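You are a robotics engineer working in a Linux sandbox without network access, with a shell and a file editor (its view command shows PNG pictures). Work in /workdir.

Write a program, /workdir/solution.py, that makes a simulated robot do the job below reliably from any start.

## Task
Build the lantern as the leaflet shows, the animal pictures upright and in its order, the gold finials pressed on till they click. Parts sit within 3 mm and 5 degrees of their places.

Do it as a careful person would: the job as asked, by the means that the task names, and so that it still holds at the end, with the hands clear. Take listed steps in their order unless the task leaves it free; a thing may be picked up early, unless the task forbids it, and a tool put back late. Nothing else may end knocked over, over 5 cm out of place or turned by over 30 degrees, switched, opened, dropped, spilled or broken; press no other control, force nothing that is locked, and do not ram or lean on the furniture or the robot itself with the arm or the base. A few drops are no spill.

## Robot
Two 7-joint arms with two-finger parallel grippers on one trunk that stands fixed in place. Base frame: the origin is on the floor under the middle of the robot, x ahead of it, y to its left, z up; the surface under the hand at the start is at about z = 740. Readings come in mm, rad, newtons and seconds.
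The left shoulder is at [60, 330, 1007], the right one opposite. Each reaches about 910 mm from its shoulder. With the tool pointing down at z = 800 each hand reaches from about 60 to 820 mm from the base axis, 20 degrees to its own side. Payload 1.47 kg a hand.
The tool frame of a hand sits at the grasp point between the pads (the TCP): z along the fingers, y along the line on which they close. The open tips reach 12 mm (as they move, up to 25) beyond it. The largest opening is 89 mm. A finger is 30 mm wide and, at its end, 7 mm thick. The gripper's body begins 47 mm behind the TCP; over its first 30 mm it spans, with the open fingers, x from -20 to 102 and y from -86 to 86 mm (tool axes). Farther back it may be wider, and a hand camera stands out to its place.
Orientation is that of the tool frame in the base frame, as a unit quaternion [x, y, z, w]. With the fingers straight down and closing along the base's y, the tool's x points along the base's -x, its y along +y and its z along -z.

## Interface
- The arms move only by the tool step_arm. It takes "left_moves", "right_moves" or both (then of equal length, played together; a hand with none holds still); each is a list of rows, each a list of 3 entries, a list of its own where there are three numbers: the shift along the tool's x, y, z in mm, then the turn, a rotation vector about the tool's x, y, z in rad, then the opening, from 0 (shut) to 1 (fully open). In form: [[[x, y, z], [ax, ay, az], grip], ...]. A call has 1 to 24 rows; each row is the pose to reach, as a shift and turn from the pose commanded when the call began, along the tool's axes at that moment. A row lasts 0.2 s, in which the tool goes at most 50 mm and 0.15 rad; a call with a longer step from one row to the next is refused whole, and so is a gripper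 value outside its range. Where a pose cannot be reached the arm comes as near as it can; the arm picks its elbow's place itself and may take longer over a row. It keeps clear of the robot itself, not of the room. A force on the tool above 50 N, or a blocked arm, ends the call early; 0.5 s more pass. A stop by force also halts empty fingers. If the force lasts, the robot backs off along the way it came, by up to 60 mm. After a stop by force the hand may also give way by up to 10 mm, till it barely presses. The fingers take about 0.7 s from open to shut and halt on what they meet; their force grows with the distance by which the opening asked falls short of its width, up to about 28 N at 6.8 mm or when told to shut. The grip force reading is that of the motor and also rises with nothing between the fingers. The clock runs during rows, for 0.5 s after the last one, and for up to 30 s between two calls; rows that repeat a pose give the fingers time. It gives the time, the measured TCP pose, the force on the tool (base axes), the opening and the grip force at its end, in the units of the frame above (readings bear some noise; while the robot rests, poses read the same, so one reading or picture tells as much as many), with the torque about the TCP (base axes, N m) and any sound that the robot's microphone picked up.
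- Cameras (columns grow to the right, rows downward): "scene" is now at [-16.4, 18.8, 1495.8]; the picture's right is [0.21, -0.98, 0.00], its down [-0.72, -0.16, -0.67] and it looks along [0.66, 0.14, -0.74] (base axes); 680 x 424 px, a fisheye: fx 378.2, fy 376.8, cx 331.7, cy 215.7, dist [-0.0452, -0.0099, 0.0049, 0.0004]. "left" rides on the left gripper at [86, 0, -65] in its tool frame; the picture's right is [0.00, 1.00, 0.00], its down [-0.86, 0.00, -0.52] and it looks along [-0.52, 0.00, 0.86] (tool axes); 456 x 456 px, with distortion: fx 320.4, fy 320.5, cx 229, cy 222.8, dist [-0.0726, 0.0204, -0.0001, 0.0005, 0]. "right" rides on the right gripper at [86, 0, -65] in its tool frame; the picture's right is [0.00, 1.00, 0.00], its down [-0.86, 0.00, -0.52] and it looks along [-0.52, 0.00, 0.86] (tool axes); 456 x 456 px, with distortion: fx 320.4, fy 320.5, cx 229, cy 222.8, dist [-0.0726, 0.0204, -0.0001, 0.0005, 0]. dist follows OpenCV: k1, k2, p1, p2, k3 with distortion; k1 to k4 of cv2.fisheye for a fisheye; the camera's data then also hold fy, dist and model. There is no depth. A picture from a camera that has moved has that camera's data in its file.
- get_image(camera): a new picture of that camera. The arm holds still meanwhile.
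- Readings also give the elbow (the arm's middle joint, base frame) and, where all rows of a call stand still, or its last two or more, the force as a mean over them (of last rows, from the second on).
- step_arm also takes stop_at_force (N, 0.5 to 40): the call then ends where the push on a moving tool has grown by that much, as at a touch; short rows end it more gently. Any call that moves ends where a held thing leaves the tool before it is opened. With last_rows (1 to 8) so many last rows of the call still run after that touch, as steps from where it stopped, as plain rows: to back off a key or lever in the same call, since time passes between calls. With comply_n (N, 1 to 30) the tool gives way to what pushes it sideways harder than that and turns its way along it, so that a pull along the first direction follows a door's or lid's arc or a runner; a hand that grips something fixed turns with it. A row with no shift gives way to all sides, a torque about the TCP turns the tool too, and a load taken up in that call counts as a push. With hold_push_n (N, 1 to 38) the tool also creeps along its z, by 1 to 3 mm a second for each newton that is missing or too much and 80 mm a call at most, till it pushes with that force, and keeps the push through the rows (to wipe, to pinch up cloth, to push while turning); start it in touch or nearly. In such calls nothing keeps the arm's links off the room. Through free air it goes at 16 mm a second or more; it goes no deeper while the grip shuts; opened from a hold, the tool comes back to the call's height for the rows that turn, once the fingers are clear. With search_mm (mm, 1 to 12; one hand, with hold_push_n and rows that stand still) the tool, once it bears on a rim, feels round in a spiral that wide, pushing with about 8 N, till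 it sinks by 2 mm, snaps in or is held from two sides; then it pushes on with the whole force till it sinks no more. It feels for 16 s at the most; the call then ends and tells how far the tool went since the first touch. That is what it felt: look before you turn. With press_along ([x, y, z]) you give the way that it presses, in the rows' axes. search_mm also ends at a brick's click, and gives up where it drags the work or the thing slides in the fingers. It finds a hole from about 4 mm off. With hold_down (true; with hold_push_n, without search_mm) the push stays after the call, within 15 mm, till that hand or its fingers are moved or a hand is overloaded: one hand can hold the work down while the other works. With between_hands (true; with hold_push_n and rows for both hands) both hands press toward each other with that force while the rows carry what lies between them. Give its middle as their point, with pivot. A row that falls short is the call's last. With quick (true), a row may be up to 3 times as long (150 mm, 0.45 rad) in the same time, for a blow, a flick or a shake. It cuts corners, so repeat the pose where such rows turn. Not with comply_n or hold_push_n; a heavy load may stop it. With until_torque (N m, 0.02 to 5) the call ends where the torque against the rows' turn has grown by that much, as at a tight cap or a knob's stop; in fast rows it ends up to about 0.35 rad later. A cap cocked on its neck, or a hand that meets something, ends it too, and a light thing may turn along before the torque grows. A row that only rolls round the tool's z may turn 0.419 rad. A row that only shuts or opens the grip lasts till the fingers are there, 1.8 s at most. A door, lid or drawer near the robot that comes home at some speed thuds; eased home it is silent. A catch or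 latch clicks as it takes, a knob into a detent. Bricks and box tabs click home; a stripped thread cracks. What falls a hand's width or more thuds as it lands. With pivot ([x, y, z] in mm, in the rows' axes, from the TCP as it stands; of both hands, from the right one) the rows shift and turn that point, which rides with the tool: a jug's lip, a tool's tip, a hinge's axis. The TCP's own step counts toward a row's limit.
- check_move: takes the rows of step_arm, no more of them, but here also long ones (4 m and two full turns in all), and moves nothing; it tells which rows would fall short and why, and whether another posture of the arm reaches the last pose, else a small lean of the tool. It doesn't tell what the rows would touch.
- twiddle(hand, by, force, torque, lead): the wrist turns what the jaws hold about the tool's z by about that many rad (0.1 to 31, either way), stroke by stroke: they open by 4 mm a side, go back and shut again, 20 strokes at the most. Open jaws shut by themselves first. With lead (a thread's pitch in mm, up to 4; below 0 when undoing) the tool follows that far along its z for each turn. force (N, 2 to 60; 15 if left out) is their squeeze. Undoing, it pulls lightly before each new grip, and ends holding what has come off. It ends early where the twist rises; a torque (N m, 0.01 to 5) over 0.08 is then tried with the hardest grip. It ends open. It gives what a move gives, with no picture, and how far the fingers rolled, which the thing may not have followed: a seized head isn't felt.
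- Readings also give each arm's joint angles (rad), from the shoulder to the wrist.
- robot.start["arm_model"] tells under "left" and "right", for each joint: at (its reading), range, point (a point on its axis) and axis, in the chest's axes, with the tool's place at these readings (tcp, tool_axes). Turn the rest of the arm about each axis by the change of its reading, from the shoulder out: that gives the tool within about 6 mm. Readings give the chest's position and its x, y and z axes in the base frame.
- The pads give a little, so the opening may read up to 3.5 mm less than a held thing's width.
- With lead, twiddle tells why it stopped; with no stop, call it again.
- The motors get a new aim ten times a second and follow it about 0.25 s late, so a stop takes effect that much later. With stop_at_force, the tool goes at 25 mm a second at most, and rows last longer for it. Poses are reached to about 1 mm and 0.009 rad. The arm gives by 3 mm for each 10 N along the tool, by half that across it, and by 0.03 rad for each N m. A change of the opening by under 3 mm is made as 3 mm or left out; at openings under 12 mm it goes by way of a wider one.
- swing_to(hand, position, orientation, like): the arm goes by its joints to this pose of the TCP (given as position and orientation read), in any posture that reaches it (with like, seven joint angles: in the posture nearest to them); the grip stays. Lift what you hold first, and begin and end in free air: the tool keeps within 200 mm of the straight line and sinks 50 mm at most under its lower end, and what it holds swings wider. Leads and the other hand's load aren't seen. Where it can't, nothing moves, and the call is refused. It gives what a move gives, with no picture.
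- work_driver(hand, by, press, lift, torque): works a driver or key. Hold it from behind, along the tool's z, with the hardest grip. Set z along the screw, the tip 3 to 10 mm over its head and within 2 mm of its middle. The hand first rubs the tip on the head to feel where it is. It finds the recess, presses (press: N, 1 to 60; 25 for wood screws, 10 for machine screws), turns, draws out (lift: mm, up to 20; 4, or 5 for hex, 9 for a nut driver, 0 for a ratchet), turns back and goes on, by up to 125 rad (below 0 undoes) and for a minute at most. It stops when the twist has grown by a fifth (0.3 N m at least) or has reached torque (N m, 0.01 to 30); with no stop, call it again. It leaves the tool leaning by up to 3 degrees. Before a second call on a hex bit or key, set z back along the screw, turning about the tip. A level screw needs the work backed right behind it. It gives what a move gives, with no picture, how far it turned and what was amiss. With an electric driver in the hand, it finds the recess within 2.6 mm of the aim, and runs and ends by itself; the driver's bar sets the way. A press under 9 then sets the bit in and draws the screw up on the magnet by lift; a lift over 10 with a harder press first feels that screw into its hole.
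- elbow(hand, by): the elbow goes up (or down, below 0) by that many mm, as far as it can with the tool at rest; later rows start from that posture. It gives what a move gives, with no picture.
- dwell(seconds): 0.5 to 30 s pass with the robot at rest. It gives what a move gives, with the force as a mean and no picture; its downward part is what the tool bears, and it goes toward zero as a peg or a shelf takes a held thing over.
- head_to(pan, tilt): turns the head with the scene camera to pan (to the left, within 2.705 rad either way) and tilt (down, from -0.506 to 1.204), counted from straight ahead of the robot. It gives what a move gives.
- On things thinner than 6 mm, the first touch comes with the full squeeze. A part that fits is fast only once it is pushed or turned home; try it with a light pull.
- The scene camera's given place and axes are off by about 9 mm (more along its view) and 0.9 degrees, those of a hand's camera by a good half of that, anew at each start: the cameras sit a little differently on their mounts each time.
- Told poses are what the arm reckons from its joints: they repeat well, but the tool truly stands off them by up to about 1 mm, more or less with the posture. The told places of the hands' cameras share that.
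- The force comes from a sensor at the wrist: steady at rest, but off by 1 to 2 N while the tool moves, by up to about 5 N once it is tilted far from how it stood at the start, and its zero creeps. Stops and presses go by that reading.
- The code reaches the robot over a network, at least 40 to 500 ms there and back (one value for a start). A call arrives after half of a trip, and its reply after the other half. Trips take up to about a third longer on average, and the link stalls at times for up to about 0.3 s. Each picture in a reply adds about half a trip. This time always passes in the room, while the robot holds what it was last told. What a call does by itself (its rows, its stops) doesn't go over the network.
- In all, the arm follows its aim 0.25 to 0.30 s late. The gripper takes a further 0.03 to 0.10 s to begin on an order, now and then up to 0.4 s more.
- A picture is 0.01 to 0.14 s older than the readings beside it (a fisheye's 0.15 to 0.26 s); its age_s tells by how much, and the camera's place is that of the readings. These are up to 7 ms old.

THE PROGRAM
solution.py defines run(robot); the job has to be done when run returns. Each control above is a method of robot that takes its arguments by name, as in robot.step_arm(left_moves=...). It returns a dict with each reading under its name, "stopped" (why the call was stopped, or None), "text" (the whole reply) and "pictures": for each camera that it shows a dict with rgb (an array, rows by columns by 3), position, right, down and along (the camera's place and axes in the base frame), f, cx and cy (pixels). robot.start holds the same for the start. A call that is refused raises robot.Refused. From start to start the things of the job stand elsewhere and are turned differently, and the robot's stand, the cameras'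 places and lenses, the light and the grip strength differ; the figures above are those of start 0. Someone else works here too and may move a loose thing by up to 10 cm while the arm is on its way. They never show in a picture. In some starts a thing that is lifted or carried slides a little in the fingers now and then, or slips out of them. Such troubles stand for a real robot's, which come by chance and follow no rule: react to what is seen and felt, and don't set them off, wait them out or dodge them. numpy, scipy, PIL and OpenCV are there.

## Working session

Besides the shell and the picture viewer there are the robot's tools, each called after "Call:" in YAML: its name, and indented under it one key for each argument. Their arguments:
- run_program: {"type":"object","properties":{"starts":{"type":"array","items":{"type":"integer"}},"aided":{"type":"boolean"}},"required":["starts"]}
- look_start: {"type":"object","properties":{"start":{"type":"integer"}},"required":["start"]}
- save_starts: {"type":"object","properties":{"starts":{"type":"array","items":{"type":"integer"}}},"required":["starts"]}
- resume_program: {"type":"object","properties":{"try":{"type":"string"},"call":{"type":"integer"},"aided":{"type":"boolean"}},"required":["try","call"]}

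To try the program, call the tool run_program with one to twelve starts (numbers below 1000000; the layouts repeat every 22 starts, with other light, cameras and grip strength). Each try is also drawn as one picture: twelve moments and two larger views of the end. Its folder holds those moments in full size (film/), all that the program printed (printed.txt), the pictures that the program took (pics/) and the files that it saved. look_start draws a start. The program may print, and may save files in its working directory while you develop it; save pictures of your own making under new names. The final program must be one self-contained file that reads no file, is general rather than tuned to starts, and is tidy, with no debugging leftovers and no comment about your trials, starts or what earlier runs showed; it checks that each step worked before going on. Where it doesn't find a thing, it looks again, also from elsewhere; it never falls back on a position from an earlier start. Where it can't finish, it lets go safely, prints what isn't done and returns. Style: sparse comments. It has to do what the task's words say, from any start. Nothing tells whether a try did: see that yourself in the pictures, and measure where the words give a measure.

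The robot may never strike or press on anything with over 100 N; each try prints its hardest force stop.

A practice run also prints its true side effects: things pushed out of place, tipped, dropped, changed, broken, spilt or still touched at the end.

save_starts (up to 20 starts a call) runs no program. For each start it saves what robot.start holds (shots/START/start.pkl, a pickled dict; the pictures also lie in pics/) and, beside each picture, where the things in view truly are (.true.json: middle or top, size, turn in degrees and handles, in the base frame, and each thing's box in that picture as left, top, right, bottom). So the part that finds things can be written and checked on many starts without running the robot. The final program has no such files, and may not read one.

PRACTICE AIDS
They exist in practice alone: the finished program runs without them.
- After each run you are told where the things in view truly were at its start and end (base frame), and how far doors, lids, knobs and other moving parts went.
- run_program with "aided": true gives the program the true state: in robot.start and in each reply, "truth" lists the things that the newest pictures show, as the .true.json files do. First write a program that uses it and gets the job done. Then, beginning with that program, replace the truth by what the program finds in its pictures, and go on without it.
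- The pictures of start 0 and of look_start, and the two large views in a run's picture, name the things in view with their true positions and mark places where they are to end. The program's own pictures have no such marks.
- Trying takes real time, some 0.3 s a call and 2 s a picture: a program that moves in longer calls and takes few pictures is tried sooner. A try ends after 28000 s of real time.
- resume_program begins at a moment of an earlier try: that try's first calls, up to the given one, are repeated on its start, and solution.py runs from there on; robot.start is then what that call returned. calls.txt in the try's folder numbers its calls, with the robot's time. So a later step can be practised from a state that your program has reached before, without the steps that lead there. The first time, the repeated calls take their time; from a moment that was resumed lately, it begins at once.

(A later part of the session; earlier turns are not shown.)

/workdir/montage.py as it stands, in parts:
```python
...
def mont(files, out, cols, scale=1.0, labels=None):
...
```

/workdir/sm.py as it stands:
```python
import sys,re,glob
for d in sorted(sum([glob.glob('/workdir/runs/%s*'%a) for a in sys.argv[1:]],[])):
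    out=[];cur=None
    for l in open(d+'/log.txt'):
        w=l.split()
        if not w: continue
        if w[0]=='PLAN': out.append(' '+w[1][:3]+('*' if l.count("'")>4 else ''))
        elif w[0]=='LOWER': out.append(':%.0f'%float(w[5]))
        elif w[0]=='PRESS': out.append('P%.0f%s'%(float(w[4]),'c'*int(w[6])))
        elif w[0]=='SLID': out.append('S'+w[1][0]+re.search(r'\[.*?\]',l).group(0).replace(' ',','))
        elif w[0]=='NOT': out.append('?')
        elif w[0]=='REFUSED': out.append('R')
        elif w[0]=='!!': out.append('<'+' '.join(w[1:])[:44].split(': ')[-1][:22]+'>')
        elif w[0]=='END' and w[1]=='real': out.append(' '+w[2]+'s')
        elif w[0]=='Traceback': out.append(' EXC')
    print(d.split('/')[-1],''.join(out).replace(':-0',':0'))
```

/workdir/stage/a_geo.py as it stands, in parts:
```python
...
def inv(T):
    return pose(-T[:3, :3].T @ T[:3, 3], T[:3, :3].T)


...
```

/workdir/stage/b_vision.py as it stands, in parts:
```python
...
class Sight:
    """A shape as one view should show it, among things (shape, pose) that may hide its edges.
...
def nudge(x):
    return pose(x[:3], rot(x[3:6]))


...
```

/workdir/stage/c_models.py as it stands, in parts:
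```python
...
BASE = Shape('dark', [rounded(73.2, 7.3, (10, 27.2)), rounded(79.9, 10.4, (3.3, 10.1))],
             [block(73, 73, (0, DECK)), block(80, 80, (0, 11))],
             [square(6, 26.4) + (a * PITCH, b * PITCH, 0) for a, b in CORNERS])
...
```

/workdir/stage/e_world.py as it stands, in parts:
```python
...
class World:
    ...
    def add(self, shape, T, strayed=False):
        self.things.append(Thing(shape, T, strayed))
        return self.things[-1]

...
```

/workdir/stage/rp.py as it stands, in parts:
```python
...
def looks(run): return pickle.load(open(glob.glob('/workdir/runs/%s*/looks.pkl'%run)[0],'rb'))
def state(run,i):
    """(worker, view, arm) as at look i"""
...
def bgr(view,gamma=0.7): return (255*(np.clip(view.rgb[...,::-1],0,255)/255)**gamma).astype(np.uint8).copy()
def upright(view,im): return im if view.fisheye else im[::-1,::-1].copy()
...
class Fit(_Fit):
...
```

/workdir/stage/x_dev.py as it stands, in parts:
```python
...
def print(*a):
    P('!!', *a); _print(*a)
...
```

Call:
run_program:
  starts: [8800,8801,8802,8803,8804,8805,8806,8807,8808,8809,8810,8811]

```text
start 8800: the program ran to its end; ended at 1228 s after 603 calls; force stops 0; side effects: none; picture: runs/051_start8800/film.png
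truly, at the start (base frame, mm): electric candle middle [666.0, 199.0, 778.0], turned 113.0 degrees; grooved post middle [693.0, 441.0, 828.0], turned -85.0 degrees; grooved post middle [698.0, 391.0, 828.0], turned -85.0 degrees; grooved post middle [702.0, 341.0, 828.0], turned -85.0 degrees; grooved post middle [707.0, 292.0, 828.0], turned -85.0 degrees; rabbit pane middle [625.0, 685.0, 794.0], turned -79.0 degrees; fret rail middle [475.0, -93.0, 751.0], turned 3.0 degrees; dog pane middle [648.0, 567.0, 794.0], turned -79.0 degrees; fret rail middle [477.0, -202.0, 751.0], turned 171.0 degrees; cat pane middle [605.0, -45.0, 794.0], turned -93.0 degrees; fret rail middle [617.0, -308.0, 751.0], turned 125.0 degrees; bear pane middle [599.0, -165.0, 794.0], turned -93.0 degrees; fret rail middle [493.0, -8.0, 751.0], turned 175.0 degrees; top frame middle [483.0, 436.0, 761.0], turned -99.0 degrees; lantern roof middle [396.0, 673.0, 770.0], turned 4.0 degrees; gold finial middle [413.0, 271.0, 749.0], turned -57.0 degrees
truly, at the end (base frame, mm): grooved post middle [488.0, 148.0, 830.0], turned 179.0 degrees; grooved post middle [488.0, 252.0, 830.0], turned 180.0 degrees; grooved post middle [592.0, 148.0, 830.0], turned 180.0 degrees; grooved post middle [592.0, 252.0, 830.0], turned 180.0 degrees; rabbit pane middle [488.0, 200.0, 816.0], turned -90.0 degrees; fret rail middle [489.0, 200.0, 875.0], turned 90.0 degrees; dog pane middle [540.0, 148.0, 816.0], turned 0.0 degrees; cat pane middle [592.0, 200.0, 816.0], turned 90.0 degrees; top frame middle [540.0, 200.0, 892.0], turned 0.0 degrees; lantern roof middle [540.0, 200.0, 920.0], turned 0.0 degrees; gold finial middle [488.0, 148.0, 910.0], turned -147.0 degrees; gold finial middle [488.0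, 252.0, 910.0], turned 119.0 degrees; gold finial middle [592.0, 148.0, 910.0], turned -74.0 degrees; gold finial middle [592.0, 252.0, 910.0], turned 62.0 degrees; frame rest middle [483.0, 436.0, 748.0], turned -99.0 degrees
finial: it lies otherwise than it seemed
the lantern is built

start 8801: the program ran to its end; ended at 1120 s after 555 calls; force stops 0; side effects: none; picture: runs/051_start8801/film.png
truly, at the start (base frame, mm): electric candle middle [552.0, -326.0, 778.0], turned 57.0 degrees; grooved post middle [727.0, 304.0, 828.0], turned -105.0 degrees; grooved post middle [714.0, 256.0, 828.0], turned -105.0 degrees; grooved post middle [700.0, 208.0, 828.0], turned -105.0 degrees; grooved post middle [687.0, 160.0, 828.0], turned -105.0 degrees; rabbit pane middle [640.0, 612.0, 794.0], turned -93.0 degrees; fret rail middle [464.0, -51.0, 751.0], turned -131.0 degrees; dog pane middle [634.0, 493.0, 794.0], turned -93.0 degrees; fret rail middle [580.0, -138.0, 751.0], turned -113.0 degrees; cat pane middle [667.0, -152.0, 794.0], turned -86.0 degrees; fret rail middle [751.0, -229.0, 751.0], turned -83.0 degrees; bear pane middle [675.0, -272.0, 794.0], turned -86.0 degrees; fret rail middle [722.0, 29.0, 751.0], turned 145.0 degrees; top frame middle [475.0, 315.0, 761.0], turned -125.0 degrees; lantern roof middle [542.0, 543.0, 770.0], turned -174.0 degrees; gold finial middle [369.0, -54.0, 749.0], turned 16.0 degrees
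truly, at the end (base frame, mm): grooved post middle [488.0, 48.0, 830.0], turned 180.0 degrees; grooved post middle [488.0, 152.0, 830.0], turned 180.0 degrees; grooved post middle [592.0, 48.0, 830.0], turned 179.0 degrees; grooved post middle [592.0, 152.0, 830.0], turned -180.0 degrees; rabbit pane middle [488.0, 100.0, 816.0], turned -90.0 degrees; fret rail middle [488.0, 100.0, 875.0], turned 90.0 degrees; top frame middle [540.0, 100.0, 892.0], turned 0.0 degrees; lantern roof middle [541.0, 99.0, 920.0], turned 179.0 degrees; gold finial middle [592.0, 152.0, 910.0], turned 61.0 degrees; gold finial middle [592.0, 48.0, 910.0], turned -89.0 degrees; gold finial middle [488.0, 48.0, 910.0], turned -144.0 degrees; gold finial middle [488.0, 152.0, 910.0], turned 134.0 degrees
the lantern is built

start 8802: the program ran to its end; ended at 195 s after 97 calls; force stops 0; side effects: none; picture: runs/051_start8802/film.png
truly, at the start (base frame, mm): electric candle middle [532.0, -170.0, 778.0], turned -104.0 degrees; grooved post middle [674.0, 440.0, 828.0], turned -76.0 degrees; grooved post middle [687.0, 392.0, 828.0], turned -76.0 degrees; grooved post middle [699.0, 343.0, 828.0], turned -76.0 degrees; grooved post middle [711.0, 295.0, 828.0], turned -76.0 degrees; rabbit pane middle [620.0, 714.0, 794.0], turned -77.0 degrees; fret rail middle [383.0, -38.0, 751.0], turned 113.0 degrees; dog pane middle [648.0, 597.0, 794.0], turned -77.0 degrees; fret rail middle [354.0, -155.0, 751.0], turned -93.0 degrees; cat pane middle [628.0, -46.0, 794.0], turned -78.0 degrees; fret rail middle [520.0, 14.0, 751.0], turned 178.0 degrees; bear pane middle [652.0, -164.0, 794.0], turned -78.0 degrees; fret rail middle [737.0, 73.0, 751.0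], turned -86.0 degrees; top frame middle [548.0, 392.0, 761.0], turned -87.0 degrees; lantern roof middle [457.0, 577.0, 770.0], turned 60.0 degrees; gold finial middle [748.0, -110.0, 749.0], turned -165.0 degrees
truly, at the end (base frame, mm): electric candle middle [532.0, -170.0, 778.0], turned -104.0 degrees; grooved post middle [674.0, 440.0, 828.0], turned -76.0 degrees; grooved post middle [687.0, 392.0, 828.0], turned -76.0 degrees; grooved post middle [699.0, 343.0, 828.0], turned -76.0 degrees; grooved post middle [711.0, 295.0, 828.0], turned -76.0 degrees; rabbit pane middle [620.0, 714.0, 794.0], turned -77.0 degrees; fret rail middle [383.0, -38.0, 751.0], turned 113.0 degrees; dog pane middle [648.0, 597.0, 794.0], turned -77.0 degrees; fret rail middle [354.0, -155.0, 751.0], turned -93.0 degrees; cat pane middle [628.0, -46.0, 794.0], turned -78.0 degrees; fret rail middle [520.0, 14.0, 751.0], turned 178.0 degrees; bear pane middle [652.0, -164.0, 794.0], turned -78.0 degrees; fret rail middle [737.0, 73.0, 751.0], turned -86.0 degrees; top frame middle [548.0, 392.0, 761.0], turned -87.0 degrees; lantern roof middle [457.0, 577.0, 770.0], turned 60.0 degrees; gold finial middle [748.0, -110.0, 749.0], turned -165.0 degrees
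candle: no grip reaches it
candle: no grip reaches it
candle: no grip reaches it
candle: no grip can stand it up
candle: no grip can stand it up
candle: no grip can stand it up
candle: no grip can stand it up
candle: no grip can stand it up
candle: no grip can stand it up
candle: no grip can stand it up
candle: no grip can stand it up
candle: no grip can stand it up
candle: no grip can stand it up
candle: no grip can stand it up
giving up: no grip can stand it up
not built in: 1 x candle, 4 x post, 1 x rabbit, 1 x dog, 1 x cat, 1 x bear, 4 x rail, 1 x frame, 4 x finial, 1 x roof

start 8803: the program ran to its end; ended at 2774 s after 1314 calls; force stops 6, the hardest at 65 N; side effects: none; picture: runs/051_start8803/film.png
truly, at the start (base frame, mm): electric candle middle [311.0, -202.0, 778.0], turned -8.0 degrees; grooved post middle [698.0, 324.0, 828.0], turned -90.0 degrees; grooved post middle [697.0, 274.0, 828.0], turned -90.0 degrees; grooved post middle [697.0, 224.0, 828.0], turned -90.0 degrees; grooved post middle [697.0, 174.0, 828.0], turned -90.0 degrees; rabbit pane middle [651.0, 586.0, 794.0], turned -103.0 degrees; fret rail middle [374.0, -22.0, 751.0], turned 80.0 degrees; dog pane middle [624.0, 469.0, 794.0], turned -103.0 degrees; fret rail middle [418.0, -210.0, 751.0], turned -98.0 degrees; cat pane middle [724.0, -166.0, 794.0], turned -86.0 degrees; fret rail middle [473.0, -47.0, 751.0], turned 38.0 degrees; bear pane middle [731.0, -286.0, 794.0], turned -86.0 degrees; fret rail middle [588.0, -76.0, 751.0], turned -84.0 degrees; top frame middle [477.0, 298.0, 761.0], turned -75.0 degrees; lantern roof middle [457.0, 465.0, 770.0], turned 166.0 degrees; gold finial middle [661.0, 109.0, 749.0], turned -121.0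 degrees
truly, at the end (base frame, mm): electric candle middle [549.0, 89.0, 788.0], turned 12.0 degrees; grooved post middle [489.0, 47.0, 830.0], turned 170.0 degrees; grooved post middle [508.0, 150.0, 830.0], turned 170.0 degrees; grooved post middle [592.0, 29.0, 830.0], turned 170.0 degrees; grooved post middle [610.0, 132.0, 830.0], turned 170.0 degrees; rabbit pane middle [498.0, 98.0, 816.0], turned -100.0 degrees; fret rail middle [561.0, 112.0, 779.0], turned -39.0 degrees; dog pane middle [540.0, 38.0, 816.0], turned -11.0 degrees; fret rail middle [426.0, 80.0, 746.0], turned 33.0 degrees; cat pane middle [601.0, 80.0, 816.0], turned -100.0 degrees; fret rail middle [500.0, 235.0, 746.0], turned -144.0 degrees; bear pane middle [558.0, 141.0, 816.0], turned 170.0 degrees; fret rail middle [520.0, -66.0, 746.0], turned 71.0 degrees; top frame middle [569.0, 281.0, 756.0], turned 103.0 degrees; lantern roof middle [457.0, 465.0, 770.0], turned 166.0 degrees; gold finial middle [316.0, 66.0, 749.0], turned 123.0 degrees
rail: it went astray
rail: it went astray
rail: the left arm fell 10 mm short
finial: it lies otherwise than it seemed
finial: the fingers missed it
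finial: it lies otherwise than it seemed
finial: it lies otherwise than it seemed
finial: it went astray
finial: the left arm was stopped: stopped in row 1 (left hand): the force on the tool passed its limit at 63 N (the readings are from after the stop); the commanded pose is now the measured one
finial: the left arm was stopped: stopped in row 1 (left hand): the force on the tool passed its limit at 61 N (the readings are from after the stop); the commanded pose is now the measured one
finial: the left arm was stopped: stopped in row 4 (left hand): the force on the tool passed its limit at 62 N (the readings are from after the stop); the commanded pose is now the measured one
finial: it went astray
finial: it went astray
finial: it went astray
finial: the fingers met something on their way down
finial: the fingers met something on their way down
finial: the left arm was stopped: stopped in row 4 (left hand): the force on the tool passed its limit at 57 N (the readings are from after the stop); the commanded pose is now the measured one
finial: it lies otherwise than it seemed
finial: it lies otherwise than it seemed
finial: the fingers met something on their way down
finial: the left arm was stopped: stopped in row 4 (left hand): the force on the tool passed its limit at 50 N (the readings are from after the stop); the commanded pose is now the measured one
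finial: the fingers met something on their way down
finial: the left arm was stopped: stopped in row 4 (left hand): the force on the tool passed its limit at 65 N (the readings are from after the stop); the commanded pose is now the measured one
finial: it lies otherwise than it seemed
finial: it went astray
skipped a view: no free way for the left arm
finial: it went astray
finial: it went astray
finial: it went astray
finial: no free way for the left arm
finial: no free way for the left arm
finial: it went astray
finial: out of reach for the left arm
finial: it went astray
finial: it lies otherwise than it seemed
finial: it went astray
finial: it went astray
giving up: the finial does not stay in its place
not built in: 1 x finial, 1 x roof

start 8804: the program ran to its end; ended at 1144 s after 575 calls; force stops 0; side effects: none; picture: runs/051_start8804/film.png
truly, at the start (base frame, mm): electric candle middle [613.0, 51.0, 778.0], turned 92.0 degrees; grooved post middle [685.0, 442.0, 828.0], turned -90.0 degrees; grooved post middle [685.0, 392.0, 828.0], turned -90.0 degrees; grooved post middle [686.0, 342.0, 828.0], turned -90.0 degrees; grooved post middle [686.0, 292.0, 828.0], turned -90.0 degrees; rabbit pane middle [643.0, 670.0, 794.0], turned -90.0 degrees; fret rail middle [711.0, 176.0, 751.0], turned -35.0 degrees; dog pane middle [643.0, 550.0, 794.0], turned -90.0 degrees; fret rail middle [352.0, -140.0, 751.0], turned 83.0 degrees; cat pane middle [658.0, -83.0, 794.0], turned -85.0 degrees; fret rail middle [448.0, 8.0, 751.0], turned 107.0 degrees; bear pane middle [669.0, -202.0, 794.0], turned -85.0 degrees; fret rail middle [518.0, -16.0, 751.0], turned -110.0 degrees; top frame middle [513.0, 432.0, 761.0], turned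 -82.0 degrees; lantern roof middle [479.0, 588.0, 770.0], turned 60.0 degrees; gold finial middle [535.0, -124.0, 749.0], turned 42.0 degrees
truly, at the end (base frame, mm): grooved post middle [488.0, 148.0, 830.0], turned -180.0 degrees; grooved post middle [488.0, 252.0, 830.0], turned -180.0 degrees; grooved post middle [592.0, 148.0, 830.0], turned 180.0 degrees; grooved post middle [592.0, 252.0, 830.0], turned -180.0 degrees; rabbit pane middle [488.0, 200.0, 816.0], turned -90.0 degrees; cat pane middle [592.0, 200.0, 816.0], turned -90.0 degrees; fret rail middle [488.0, 200.0, 875.0], turned 90.0 degrees; top frame middle [540.0, 199.0, 892.0], turned 0.0 degrees; lantern roof middle [540.0, 200.0, 920.0], turned 1.0 degrees; gold finial middle [488.0, 148.0, 910.0], turned -135.0 degrees; gold finial middle [592.0, 252.0, 910.0], turned 46.0 degrees; gold finial middle [592.0, 148.0, 910.0], turned -75.0 degrees; gold finial middle [488.0, 252.0, 910.0], turned 127.0 degrees; frame rest middle [513.0, 432.0, 748.0], turned -82.0 degrees
the lantern is built

start 8805: the program ran to its end; ended at 1400 s after 629 calls; force stops 0; side effects: none; picture: runs/051_start8805/film.png
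truly, at the start (base frame, mm): electric candle middle [701.0, 12.0, 778.0], turned 86.0 degrees; grooved post middle [705.0, 256.0, 828.0], turned -93.0 degrees; grooved post middle [703.0, 206.0, 828.0], turned -93.0 degrees; grooved post middle [700.0, 156.0, 828.0], turned -93.0 degrees; grooved post middle [698.0, 106.0, 828.0], turned -93.0 degrees; rabbit pane middle [615.0, 505.0, 794.0], turned -83.0 degrees; fret rail middle [292.0, -293.0, 751.0], turned -124.0 degrees; dog pane middle [630.0, 386.0, 794.0], turned -83.0 degrees; fret rail middle [581.0, -96.0, 751.0], turned -69.0 degrees; cat pane middle [718.0, -185.0, 794.0], turned -94.0 degrees; fret rail middle [386.0, 7.0, 751.0], turned 109.0 degrees; bear pane middle [710.0, -305.0, 794.0], turned -94.0 degrees; fret rail middle [520.0, -183.0, 751.0], turned -154.0 degrees; top frame middle [535.0, 236.0, 761.0], turned -94.0 degrees; lantern roof middle [389.0, 457.0, 770.0], turned -167.0 degrees; gold finial middle [326.0, 163.0, 749.0], turned -36.0 degrees
truly, at the end (base frame, mm): grooved post middle [488.0, -2.0, 830.0], turned 180.0 degrees; grooved post middle [488.0, 102.0, 830.0], turned 180.0 degrees; grooved post middle [592.0, -2.0, 830.0], turned -180.0 degrees; grooved post middle [592.0, 102.0, 830.0], turned 180.0 degrees; rabbit pane middle [488.0, 51.0, 816.0], turned 90.0 degrees; fret rail middle [488.0, 51.0, 875.0], turned -90.0 degrees; top frame middle [540.0, 50.0, 892.0], turned 0.0 degrees; lantern roof middle [540.0, 50.0, 920.0], turned -180.0 degrees; gold finial middle [592.0, -2.0, 910.0], turned -29.0 degrees; gold finial middle [488.0, 102.0, 910.0], turned 125.0 degrees; gold finial middle [488.0, -2.0, 910.0], turned -136.0 degrees; gold finial middle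 [592.0, 102.0, 910.0], turned 29.0 degrees
rabbit: it went astray
rabbit: it lies otherwise than it seemed
the lantern is built

start 8806: the program ran to its end; ended at 1295 s after 625 calls; force stops 0; side effects: none; picture: runs/051_start8806/film.png
truly, at the start (base frame, mm): electric candle middle [616.0, 11.0, 778.0], turned 173.0 degrees; grooved post middle [687.0, 397.0, 828.0], turned -95.0 degrees; grooved post middle [683.0, 347.0, 828.0], turned -95.0 degrees; grooved post middle [678.0, 298.0, 828.0], turned -95.0 degrees; grooved post middle [673.0, 248.0, 828.0], turned -95.0 degrees; rabbit pane middle [618.0, 637.0, 794.0], turned -88.0 degrees; fret rail middle [614.0, -350.0, 751.0], turned -16.0 degrees; dog pane middle [621.0, 517.0, 794.0], turned -88.0 degrees; fret rail middle [487.0, -113.0, 751.0], turned -100.0 degrees; cat pane middle [703.0, -67.0, 794.0], turned -97.0 degrees; fret rail middle [427.0, -38.0, 751.0], turned -61.0 degrees; bear pane middle [688.0, -186.0, 794.0], turned -97.0 degrees; fret rail middle [510.0, -205.0, 751.0], turned -147.0 degrees; top frame middle [445.0, 361.0, 761.0], turned -117.0 degrees; lantern roof middle [526.0, 591.0, 770.0], turned -76.0 degrees; gold finial middle [538.0, 29.0, 749.0], turned -121.0 degrees
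truly, at the end (base frame, mm): grooved post middle [488.0, 98.0, 830.0], turned 180.0 degrees; grooved post middle [488.0, 202.0, 830.0], turned -179.0 degrees; grooved post middle [592.0, 98.0, 830.0], turned -179.0 degrees; grooved post middle [592.0, 202.0, 830.0], turned 180.0 degrees; rabbit pane middle [488.0, 150.0, 816.0], turned -90.0 degrees; fret rail middle [488.0, 149.0, 875.0], turned -90.0 degrees; top frame middle [540.0, 150.0, 892.0], turned 0.0 degrees; lantern roof middle [540.0, 151.0, 920.0], turned -90.0 degrees; gold finial middle [488.0, 202.0, 910.0], turned 153.0 degrees; gold finial middle [488.0, 98.0, 910.0], turned -129.0 degrees; gold finial middle [592.0, 98.0, 910.0], turned -105.0 degrees; gold finial middle [592.0, 202.0, 910.0], turned 29.0 degrees; frame rest middle [445.0, 361.0, 748.0], turned -117.0 degrees
the lantern is built

start 8807: the program ran to its end; ended at 1169 s after 607 calls; force stops 0; side effects: none; picture: runs/051_start8807/film.png
truly, at the start (base frame, mm): electric candle middle [598.0, 5.0, 778.0], turned 122.0 degrees; grooved post middle [671.0, 368.0, 828.0], turned -87.0 degrees; grooved post middle [674.0, 318.0, 828.0], turned -87.0 degrees; grooved post middle [677.0, 268.0, 828.0], turned -87.0 degrees; grooved post middle [680.0, 218.0, 828.0], turned -87.0 degrees; rabbit pane middle [656.0, 607.0, 794.0], turned -96.0 degrees; fret rail middle [393.0, 16.0, 751.0], turned 24.0 degrees; dog pane middle [644.0, 487.0, 794.0], turned -96.0 degrees; fret rail middle [727.0, -108.0, 751.0], turned -82.0 degrees; cat pane middle [638.0, -101.0, 794.0], turned -99.0 degrees; fret rail middle [719.0, 120.0, 751.0], turned -157.0 degrees; bear pane middle [618.0, -219.0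, 794.0], turned -99.0 degrees; fret rail middle [462.0, -126.0, 751.0], turned -30.0 degrees; top frame middle [454.0, 351.0, 761.0], turned -104.0 degrees; lantern roof middle [411.0, 573.0, 770.0], turned 148.0 degrees; gold finial middle [758.0, 58.0, 749.0], turned 45.0 degrees
truly, at the end (base frame, mm): grooved post middle [488.0, 98.0, 830.0], turned 180.0 degrees; grooved post middle [488.0, 202.0, 830.0], turned 180.0 degrees; grooved post middle [592.0, 98.0, 830.0], turned 180.0 degrees; grooved post middle [592.0, 202.0, 830.0], turned 180.0 degrees; rabbit pane middle [488.0, 149.0, 816.0], turned -90.0 degrees; fret rail middle [488.0, 149.0, 875.0], turned -90.0 degrees; top frame middle [540.0, 150.0, 892.0], turned 180.0 degrees; lantern roof middle [541.0, 149.0, 920.0], turned 90.0 degrees; gold finial middle [488.0, 202.0, 910.0], turned 135.0 degrees; gold finial middle [488.0, 98.0, 910.0], turned -152.0 degrees; gold finial middle [592.0, 98.0, 910.0], turned -76.0 degrees; gold finial middle [592.0, 202.0, 910.0], turned 61.0 degrees; frame rest middle [454.0, 351.0, 748.0], turned -104.0 degrees; pane stand middle [624.0, -159.0, 750.0], turned -99.0 degrees
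finial: it lies otherwise than it seemed
the lantern is built

start 8808: the program ran to its end; ended at 1211 s after 612 calls; force stops 0; side effects: none; picture: runs/051_start8808/film.png
truly, at the start (base frame, mm): electric candle middle [726.0, -118.0, 778.0], turned 12.0 degrees; grooved post middle [726.0, 393.0, 828.0], turned -105.0 degrees; grooved post middle [713.0, 345.0, 828.0], turned -105.0 degrees; grooved post middle [700.0, 296.0, 828.0], turned -105.0 degrees; grooved post middle [687.0, 248.0, 828.0], turned -105.0 degrees; rabbit pane middle [636.0, 629.0, 794.0], turned -81.0 degrees; fret rail middle [802.0, -184.0, 751.0], turned 72.0 degrees; dog pane middle [654.0, 510.0, 794.0], turned -81.0 degrees; fret rail middle [581.0, -246.0, 751.0], turned 179.0 degrees; cat pane middle [647.0, -31.0, 794.0], turned -104.0 degrees; fret rail middle [354.0, 135.0, 751.0], turned -94.0 degrees; bear pane middle [617.0, -147.0, 794.0], turned -104.0 degrees; fret rail middle [487.0, -204.0, 751.0], turned 106.0 degrees; top frame middle [526.0, 350.0, 761.0], turned -108.0 degrees; lantern roof middle [507.0, 515.0, 770.0], turned 167.0 degrees; gold finial middle [501.0, -310.0, 749.0], turned 44.0 degrees
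truly, at the end (base frame, mm): grooved post middle [488.0, 98.0, 830.0], turned 180.0 degrees; grooved post middle [488.0, 202.0, 830.0], turned 180.0 degrees; grooved post middle [592.0, 98.0, 830.0], turned 180.0 degrees; grooved post middle [592.0, 202.0, 830.0], turned -179.0 degrees; rabbit pane middle [488.0, 149.0, 816.0], turned -89.0 degrees; fret rail middle [488.0, 149.0, 875.0], turned -89.0 degrees; cat pane middle [592.0, 150.0, 816.0], turned 90.0 degrees; top frame middle [540.0, 150.0, 892.0], turned 0.0 degrees; lantern roof middle [540.0, 151.0, 919.0], turned 89.0 degrees; gold finial middle [592.0, 98.0, 910.0], turned -87.0 degrees; gold finial middle [488.0, 98.0, 910.0], turned -120.0 degrees; gold finial middle [488.0, 202.0, 910.0], turned 117.0 degrees; gold finial middle [592.0, 202.0, 910.0], turned 61.0 degrees
finial: it lies otherwise than it seemed
finial: it lies otherwise than it seemed
the lantern is built

start 8809: the program ran to its end; ended at 1459 s after 659 calls; force stops 0; side effects: none; picture: runs/051_start8809/film.png
truly, at the start (base frame, mm): electric candle middle [430.0, -212.0, 778.0], turned -99.0 degrees; grooved post middle [751.0, 362.0, 828.0], turned -97.0 degrees; grooved post middle [745.0, 313.0, 828.0], turned -97.0 degrees; grooved post middle [740.0, 263.0, 828.0], turned -97.0 degrees; grooved post middle [734.0, 214.0, 828.0], turned -97.0 degrees; rabbit pane middle [660.0, 641.0, 794.0], turned -93.0 degrees; fret rail middle [571.0, -122.0, 751.0], turned -71.0 degrees; dog pane middle [654.0, 521.0, 794.0], turned -93.0 degrees; fret rail middle [641.0, -155.0, 751.0], turned -89.0 degrees; cat pane middle [731.0, -89.0, 794.0], turned -75.0 degrees; fret rail middle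 [739.0, 107.0, 751.0], turned -46.0 degrees; bear pane middle [762.0, -205.0, 794.0], turned -75.0 degrees; fret rail middle [524.0, -182.0, 751.0], turned 92.0 degrees; top frame middle [501.0, 365.0, 761.0], turned -75.0 degrees; lantern roof middle [408.0, 530.0, 770.0], turned 66.0 degrees; gold finial middle [633.0, -342.0, 749.0], turned -173.0 degrees
truly, at the end (base frame, mm): grooved post middle [538.0, 98.0, 830.0], turned -90.0 degrees; grooved post middle [538.0, 202.0, 830.0], turned -180.0 degrees; grooved post middle [642.0, 202.0, 830.0], turned -180.0 degrees; grooved post middle [642.0, 98.0, 830.0], turned -180.0 degrees; rabbit pane middle [538.0, 150.0, 816.0], turned -90.0 degrees; fret rail middle [538.0, 150.0, 875.0], turned 90.0 degrees; top frame middle [590.0, 150.0, 892.0], turned 0.0 degrees; lantern roof middle [591.0, 150.0, 920.0], turned 0.0 degrees; gold finial middle [642.0, 202.0, 910.0], turned 72.0 degrees; gold finial middle [538.0, 202.0, 910.0], turned 136.0 degrees; gold finial middle [538.0, 98.0, 910.0], turned -88.0 degrees; gold finial middle [643.0, 98.0, 910.0], turned -104.0 degrees
bear: it lies otherwise than it seemed
finial: it lies otherwise than it seemed
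finial: it lies otherwise than it seemed
finial: it lies otherwise than it seemed
the lantern is built

start 8810: the program ran to its end; ended at 1275 s after 638 calls; force stops 0; side effects: none; picture: runs/051_start8810/film.png
truly, at the start (base frame, mm): electric candle middle [529.0, 25.0, 778.0], turned -8.0 degrees; grooved post middle [680.0, 435.0, 828.0], turned -90.0 degrees; grooved post middle [680.0, 385.0, 828.0], turned -90.0 degrees; grooved post middle [680.0, 335.0, 828.0], turned -90.0 degrees; grooved post middle [680.0, 285.0, 828.0], turned -90.0 degrees; rabbit pane middle [634.0, 707.0, 794.0], turned -81.0 degrees; fret rail middle [378.0, -4.0, 751.0], turned 72.0 degrees; dog pane middle [652.0, 589.0, 794.0], turned -81.0 degrees; fret rail middle [385.0, -113.0, 751.0], turned -27.0 degrees; cat pane middle [697.0, -60.0, 794.0], turned -90.0 degrees; fret rail middle [683.0, 71.0, 751.0], turned 68.0 degrees; bear pane middle [698.0, -180.0, 794.0], turned -90.0 degrees; fret rail middle [475.0, -29.0, 751.0], turned 166.0 degrees; top frame middle [446.0, 401.0, 761.0], turned -83.0 degrees; lantern roof middle [797.0, 344.0, 770.0], turned 161.0 degrees; gold finial middle [562.0, -176.0, 749.0], turned 58.0 degrees
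truly, at the end (base frame, mm): grooved post middle [488.0, 148.0, 830.0], turned 180.0 degrees; grooved post middle [488.0, 252.0, 830.0], turned -180.0 degrees; grooved post middle [592.0, 148.0, 830.0], turned 180.0 degrees; rabbit pane middle [488.0, 200.0, 816.0], turned -90.0 degrees; dog pane middle [541.0, 147.0, 816.0], turned 0.0 degrees; fret rail middle [488.0, 200.0, 875.0], turned -90.0 degrees; top frame middle [540.0, 200.0, 892.0], turned 180.0 degrees; lantern roof middle [540.0, 200.0, 920.0], turned 180.0 degrees; gold finial middle [592.0, 148.0, 910.0], turned -106.0 degrees; gold finial middle [592.0, 252.0, 910.0], turned 29.0 degrees; gold finial middle [488.0, 252.0, 910.0], turned 150.0 degrees; gold finial middle [488.0, 148.0, 910.0], turned -89.0 degrees; frame rest middle [447.0, 401.0, 748.0], turned -83.0 degrees
cat: it lies otherwise than it seemed
finial: it went astray
the lantern is built

start 8811: the program ran to its end; ended at 1430 s after 731 calls; force stops 0; side effects: none; picture: runs/051_start8811/film.png
truly, at the start (base frame, mm): electric candle middle [750.0, 160.0, 778.0], turned 81.0 degrees; grooved post middle [750.0, 387.0, 828.0], turned -95.0 degrees; grooved post middle [746.0, 337.0, 828.0], turned -95.0 degrees; grooved post middle [742.0, 287.0, 828.0], turned -95.0 degrees; grooved post middle [738.0, 238.0, 828.0], turned -95.0 degrees; rabbit pane middle [678.0, 645.0, 794.0], turned -82.0 degrees; fret rail middle [817.0, -236.0, 751.0], turned 142.0 degrees; dog pane middle [694.0, 526.0, 794.0], turned -82.0 degrees; fret rail middle [483.0, -258.0, 751.0], turned -27.0 degrees; cat pane middle [704.0, -122.0, 794.0], turned -105.0 degrees; fret rail middle [789.0, -46.0,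 751.0], turned 66.0 degrees; bear pane middle [672.0, -238.0, 794.0], turned -105.0 degrees; fret rail middle [491.0, -42.0, 751.0], turned 126.0 degrees; top frame middle [483.0, 347.0, 761.0], turned -84.0 degrees; lantern roof middle [577.0, 478.0, 770.0], turned 89.0 degrees; gold finial middle [711.0, 93.0, 749.0], turned 168.0 degrees
truly, at the end (base frame, mm): grooved post middle [538.0, 98.0, 830.0], turned -90.0 degrees; grooved post middle [538.0, 202.0, 830.0], turned 180.0 degrees; grooved post middle [642.0, 202.0, 830.0], turned 180.0 degrees; grooved post middle [642.0, 98.0, 830.0], turned -90.0 degrees; rabbit pane middle [538.0, 149.0, 816.0], turned -90.0 degrees; fret rail middle [538.0, 150.0, 875.0], turned 90.0 degrees; top frame middle [590.0, 150.0, 892.0], turned 0.0 degrees; lantern roof middle [591.0, 151.0, 920.0], turned 90.0 degrees; gold finial middle [538.0, 98.0, 910.0], turned -152.0 degrees; gold finial middle [642.0, 98.0, 910.0], turned -105.0 degrees; gold finial middle [642.0, 202.0, 910.0], turned 74.0 degrees; gold finial middle [538.0, 202.0, 910.0], turned 150.0 degrees
cat: it went astray
finial: it lies otherwise than it seemed
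finial: no grip reaches it
finial: no grip reaches it
finial: no grip reaches it
the lantern is built
```

```bash
cd /workdir && python3 sm.py 051 && grep -v "^   " runs/051_start8802/log.txt | cut -c1-220 | head -80
```

```text
051_start8800  can:-1 pos:15SF[13.,,18.3]:0 pos:15 pos:16SF[10.9,19.5]:-1 pos:15 rab:0 dog:0 cat:0 bea:0 rai:-1 rai:-1 rai:0 rai:0 fra:0 fin:1P-0c fin*:0:2P-0c fin*:0:1P-0c fin*<it lies otherwise than> fin*:0:1P-0c roo:1<the lantern is built> 1896s
051_start8801  can:-1 pos:15SF[12.3,17.9]:14 pos:0 pos:0 pos:15 rab:0 dog:0 cat:0 bea:0 rai:-1 rai:-1 rai:0 rai:0 fra:0 fin:3P1 fin:2P1c fin:1P-1c fin*:0:1P-1c roo:1<the lantern is built> 1755s
051_start8802 <no grip reaches it><no grip reaches it><no grip reaches it><stand up candle [947.8><no grip can stand it u><stand up candle [947.8><no grip can stand it u><stand up candle [947.8><no grip can stand it u><stand up candle [961. ><no grip can stand it u><stand up candle [961. ><no grip can stand it u><stand up candle [961. ><no grip can stand it u><stand up candle [960.8><no grip can stand it u><stand up candle [960.8><no grip can stand it u><stand up candle [960.8><no grip can stand it u><stand up candle [962.1><no grip can stand it u><stand up candle [962.1><no grip can stand it u><no grip can stand it u><1 x candle, 4 x post, > 575s
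051_start8803  can:0 pos:14 pos:14 pos:14 pos:0 rab:0 dog:0 cat:1 bea:0 rai:0 rai<it went astray> rai:0 rai<it went astray> rai:2 rai<the left arm fell 10 m> rai:0 fra:0 fin<it lies otherwise than> fin:1P-0c fin*<the fingers missed it> fin*<it lies otherwise than> fin*<it lies otherwise than> fin*:-1:2P-0c fin*<it went astray> fin*<stopped in> fin*<stopped in> fin*<stopped in> fin*:0:1P-1c<it went astray>P-1<it went astray>P-0<it went astray>P-1 fin*<the fingers met someth> fin*<the fingers met someth> fin*<stopped in> fin<it lies otherwise than> fin*<it lies otherwise than> fin*<the fingers met someth> fin*<stopped in> fin*<the fingers met someth> fin*<stopped in> fin*<it lies otherwise than> fin*:0<it went astray><no free way for the le> fin<it went astray> fin<it went astray> fin*:0:-9P-9<it went astray> fin<no free way for the le> fin<no free way for the le> fin*:0:-10P-9<it went astray> fin<out of reach for the l> fin*:0:-10P-10<it went astray> fin*<it lies otherwise than> fin:-10P-8<it went astray> fin*:0:-10P-9<it went astray><the finial does not st><1 x finial, 1 x roof> 3526s
051_start8804  can:0 pos:14 pos:0 pos:15SF[15.5,19.2]:0 pos:0 rab:0 dog:0 cat:0 bea*:0 rai:0 rai:0 rai:0 rai:0 fra:0 fin:1P-0c fin:1P-0c finR:1P-0c fin*:0:1P-0c roo:1<the lantern is built> 1825s
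051_start8805  can:-1 pos:15SF[14.1,17.3]:0 pos:0 pos:15SF[15.5,19.2]:15 pos:15SF[15.9,19.7]:15 rab<it went astray> rab<it lies otherwise than> rab:0 dog:7P-1 cat:0 bea:0 rai:0 rai:0 rai:0 rai:0 fra:1 fin:1P-1c fin:2P1c fin*:0:1P-1c fin*:0:3P1 roo:0<the lantern is built> 2067s
051_start8806  can:18SF[42.8,88.,]:3P-1 pos:0 pos:0 pos:15SF[12.,,17.6]:14 pos:4P-1 rab:6P-1 dog:0 cat:0 bea:6 rai:22:0 rai:0 rai:0 rai:22:0 fra:0 fin:2P-1c fin*:0:1P-1c fin*:0:1P-1c fin*:0:1P-1c roo:1<the lantern is built> 1961s
051_start8807  can:0 pos:0 pos:0 pos:15SF[15.,,18.9]:0 pos:14 rab:0 dog:0 cat:0 bea:0 rai:0 rai:0 rai:0 rai:0 fra:0 fin*:0:1P-0c fin:2P-1c fin*:0:1P-0c fin*<it lies otherwise than> fin*:0:1P-0c roo:1<the lantern is built> 1867s
051_start8808  can:0 pos:14 pos:0 pos:0 pos:0 rab:0 dog:0 cat:0 bea:0 rai:23:0 rai:0 rai:0 rai:-1 fra:0 fin:2P-1c fin*:0:1P-0c fin*:0<it lies otherwise than> fin*<it lies otherwise than> fin:1P-1c fin*:-1:1P-1c roo:0<the lantern is built> 1793s
051_start8809  can:-1 pos:15 pos:14 pos:15 pos:15SF[15.7,30.8]:0 rab:-1 dog:0 cat*:1 bea*<it lies otherwise than> bea*R:2 rai:22:-1 rai:22:0 rai:-1 rai:22:-1 fra:0 finR:1P-0c fin*<it lies otherwise than> fin:2P1c fin*<it lies otherwise than> fin*<it lies otherwise than> fin*:0:4P1c fin*:0:2P1c roo:1<the lantern is built> 2174s
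051_start8810  can:0 pos:0 pos:14 pos:0 pos:0 rab:24P-1 dog:6P-1 cat<it lies otherwise than> cat:0 bea*:1 rai:0 rai:0 rai:23:23:0 rai:0 fra:0 fin:1P-1c fin<it went astray> fin:1P-1c fin*:0:4P-1c fin*:0:1P-1c roo:2<the lantern is built> 1933s
051_start8811  can:0 pos:0 pos:14 pos:17SF[16.9,21.6]:19:2 pos:15SF[15.9,29.6]:0 rab:5P-0 dog:7P-0 cat*<it went astray> cat*:3P-0 bea*:1 rai:2 rai:-1 rai:0 rai:0 fra:4P-0 fin<it lies otherwise than> fin*:0:2P0c fin*:0:1P0c fin*:0:2P0c<no grip reaches it><no grip reaches it><no grip reaches it> fin*:-1:1P0c roo:1<the lantern is built> 2172s
 look 0 scene call 3
 table [ 184. -416.] [1024.  860.]
 look 1 scene call 11
 table [ 184. -416.] [1024.  864.]
 look 2 left call 15
 look 3 left call 18
 look 4 left call 21
 look 5 left call 25
 find BASE [('0.58', 543, 225)]
 look 6 left call 29
 look 7 left call 32
 look 8 left call 35
 look 9 left call 38
 look 10 left call 41
 FIT calibrate BASE 0.54 1213 moved [28.5  6.9  0. ] deg [ 0.   0.  -0.6] 
 CAL left 1.00 2472 [-2.2  2.3 -1. ] [-0.34, 0.52, 0.12] base [539.5 200.1] z 0.12 yaw 0.14
 look 11 right call 48
 look 12 right call 53
 look 13 right call 56
 look 14 right call 59
 look 15 right call 62
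 look 16 right call 65
 look 17 right call 68
 FIT calibrate BASE 0.65 1197 moved [30.2 29.1  0. ] deg [ 0.   0.  -0.2] 
 CAL right 0.99 2016 [-2.  -0.9 -1.7] [0.35, -0.18, 0.11] base [540.3 199.5] z 0.27 yaw -0.14
 table [ 180. -444.] [1020.  828.]
 find LEAFLET [('0.09', 793, 31)]
 find CARTON [('0.39', 870, -358)]
 find PAD [('0.26', 865, 721)]
 find POST_ROW [('0.35', 692, 368)]
 find dog [('0.17', 646, 596)]
 find bear []
 find cat [('0.06', 627, -46)]
 find rabbit [('0.18', 615, 713)]
 find frame [('0.46', 548, 389)]
 find roof [('0.45', 457, 576)]
 find candle [('0.16', 935, 230)]
 find rail [('0.25', 737, 73), ('0.24', 354, -155), ('0.21', 520, 14), ('0.16', 383, -35)]
 find finial [('0.24', 614, 52), ('0.22', 759, 222), ('0.19', 689, -279), ('0.15', 736, -115)]
!! candle: no grip reaches it
!! candle: no grip reaches it
!! candle: no grip reaches it
 look 18 left call 74
 look 19 left call 77
 find candle [('0.07', 951, 232)]
 find candle [('0.16', 973, 233)]
!! stand up candle [947.8 233.  759. ]
!! candle: no grip can stand it up
!! stand up candle [947.8 233.  759. ]
!! candle: no grip can stand it up
!! stand up candle [947.8 233.  759. ]
!! candle: no grip can stand it up
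 look 20 left call 80
 look 21 left call 83
 find candle [('0.08', 953, 229)]
 find candle [('0.14', 961, 148)]
!! stand up candle [961.  122.5 759. ]
!! candle: no grip can stand it up
!! stand up candle [961.  122.5 759. ]
!! candle: no grip can stand it up
!! stand up candle [961.  122.5 759. ]
!! candle: no grip can stand it up
 look 22 left call 86
 look 23 left call 89
 find candle [('0.08', 956, 229)]
 find candle [('0.31', 960, 248)]
!! stand up candle [960.8 222.7 759. ]
!! candle: no grip can stand it up
!! stand up candle [960.8 222.7 759. ]
!! candle: no grip can stand it up
!! stand up candle [960.8 222.7 759. ]
!! candle: no grip can stand it up
 look 24 left call 92
 look 25 left call 95
 find candle [('0.13', 817, 227)]
 find candle [('0.14', 962, 140)]
!! stand up candle [962.1 114.5 759. ]
!! candle: no grip can stand it up
!! stand up candle [962.1 114.5 759. ]
!! candle: no grip can stand it up
```

View /workdir/runs/051_start8802/film.png

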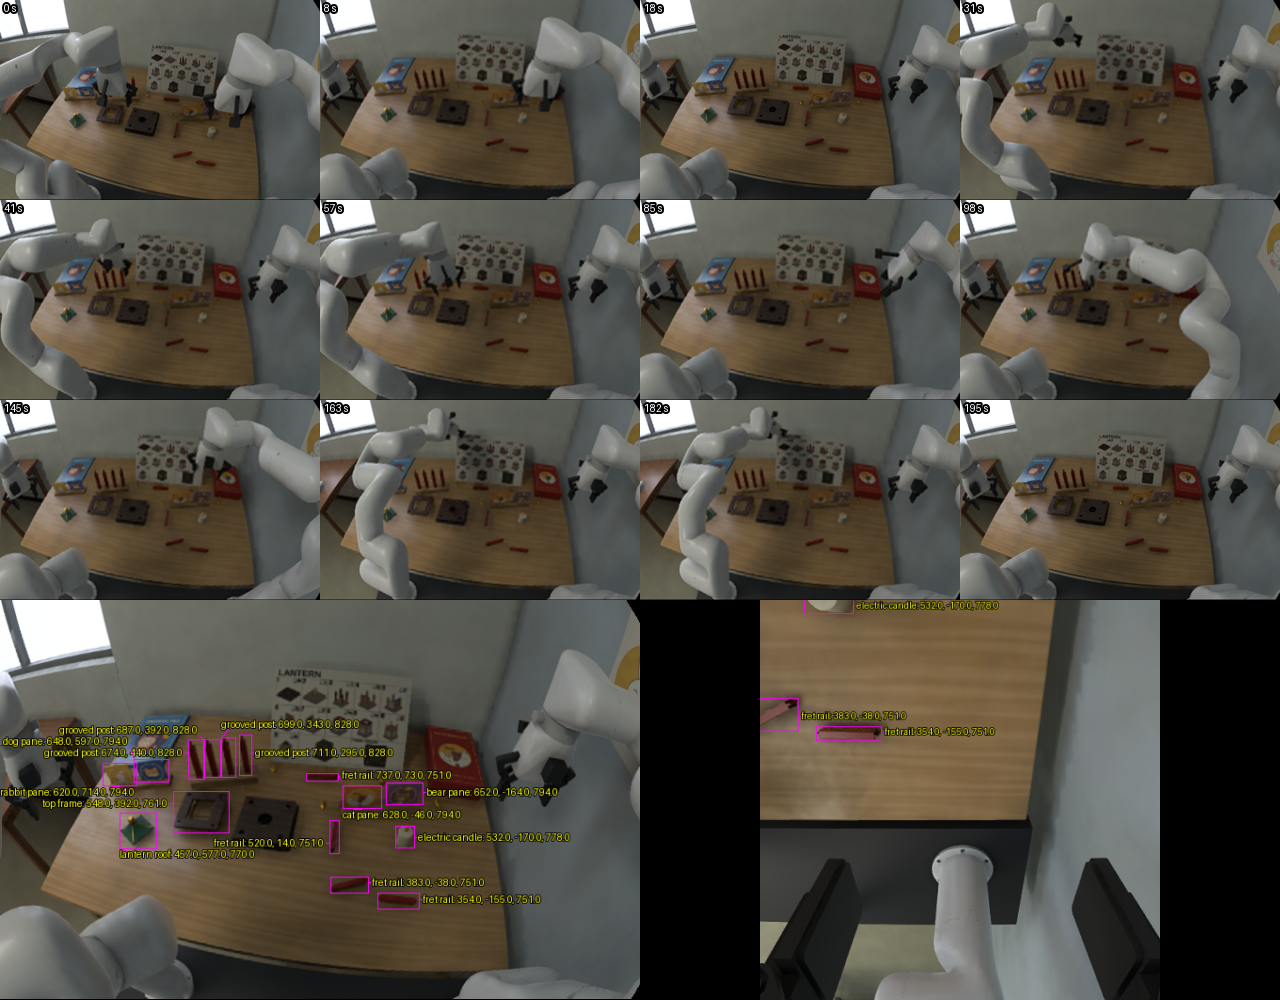

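```bash
cd /workdir/stage && ls ../runs/051_start8802 && cat > sv.py <<'EOF'
from rp import *
def survey_views(run):
    L=looks(run)
    n=next(i for i,e in enumerate(L) if len(e['things'])>1) if any(len(e['things'])>1 for e in L) else len(L)
    cams={}
    for e in L[:n+1]:
        cams[e['cam']]=e['camera']
    for e in L[n:]:
        cams[e['cam']]=e['camera'] if e['cam']!='scene' else cams['scene']
    views=[]
    w=None
    for i in range(1,n):
        w,v,a=state(run,i); e=L[i]
        v.camera.fix=cams[e['cam']]['fix']; v.cam=e['cam']; v.i=i
        views.append(v)
    e=L[min(n,len(L)-1)]
    base=[T for nme,T,_ in e['things'] if nme=='BASE'][0]
    world=World(); world.low,world.high=e['table']; world.add(BASE,base)
    head=views[0]; head.camera.fix=np.eye(4)
    head.camera.fix = nudge(Fit([Sight(head, BASE)], lambda x: [inv(head.told @ nudge(x)) @ base],(5, 5, 8, 0.012, 0.012, 0.012), 22).x)
    # order as in survey: the head, then overviews only
    return world,views
if __name__=='__main__':
    world,views=survey_views(sys.argv[1])
    print([(v.i,v.cam) for v in views])
    ims=[cv2.resize(upright(v,bgr(v)),None,fx=1,fy=1) for v in views]
    sel=[v for v in views if v.i in (1,2,3,4,5,11,12)]
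    mont([cv2.resize(upright(v,bgr(v)),(456,456) if v.i>1 else (456,284)) for v in sel],'/workdir/pics/t.png',4,labels=[v.i for v in sel])
EOF
python3 sv.py 051_start8802
```

```text
calls.txt
film
film.png
log.txt
looks.pkl
pics
printed.txt
solution.py
[(1, 'scene'), (2, 'left'), (3, 'left'), (4, 'left'), (5, 'left'), (6, 'left'), (7, 'left'), (8, 'left'), (9, 'left'), (10, 'left'), (11, 'right'), (12, 'right'), (13, 'right'), (14, 'right'), (15, 'right'), (16, 'right'), (17, 'right')]
```

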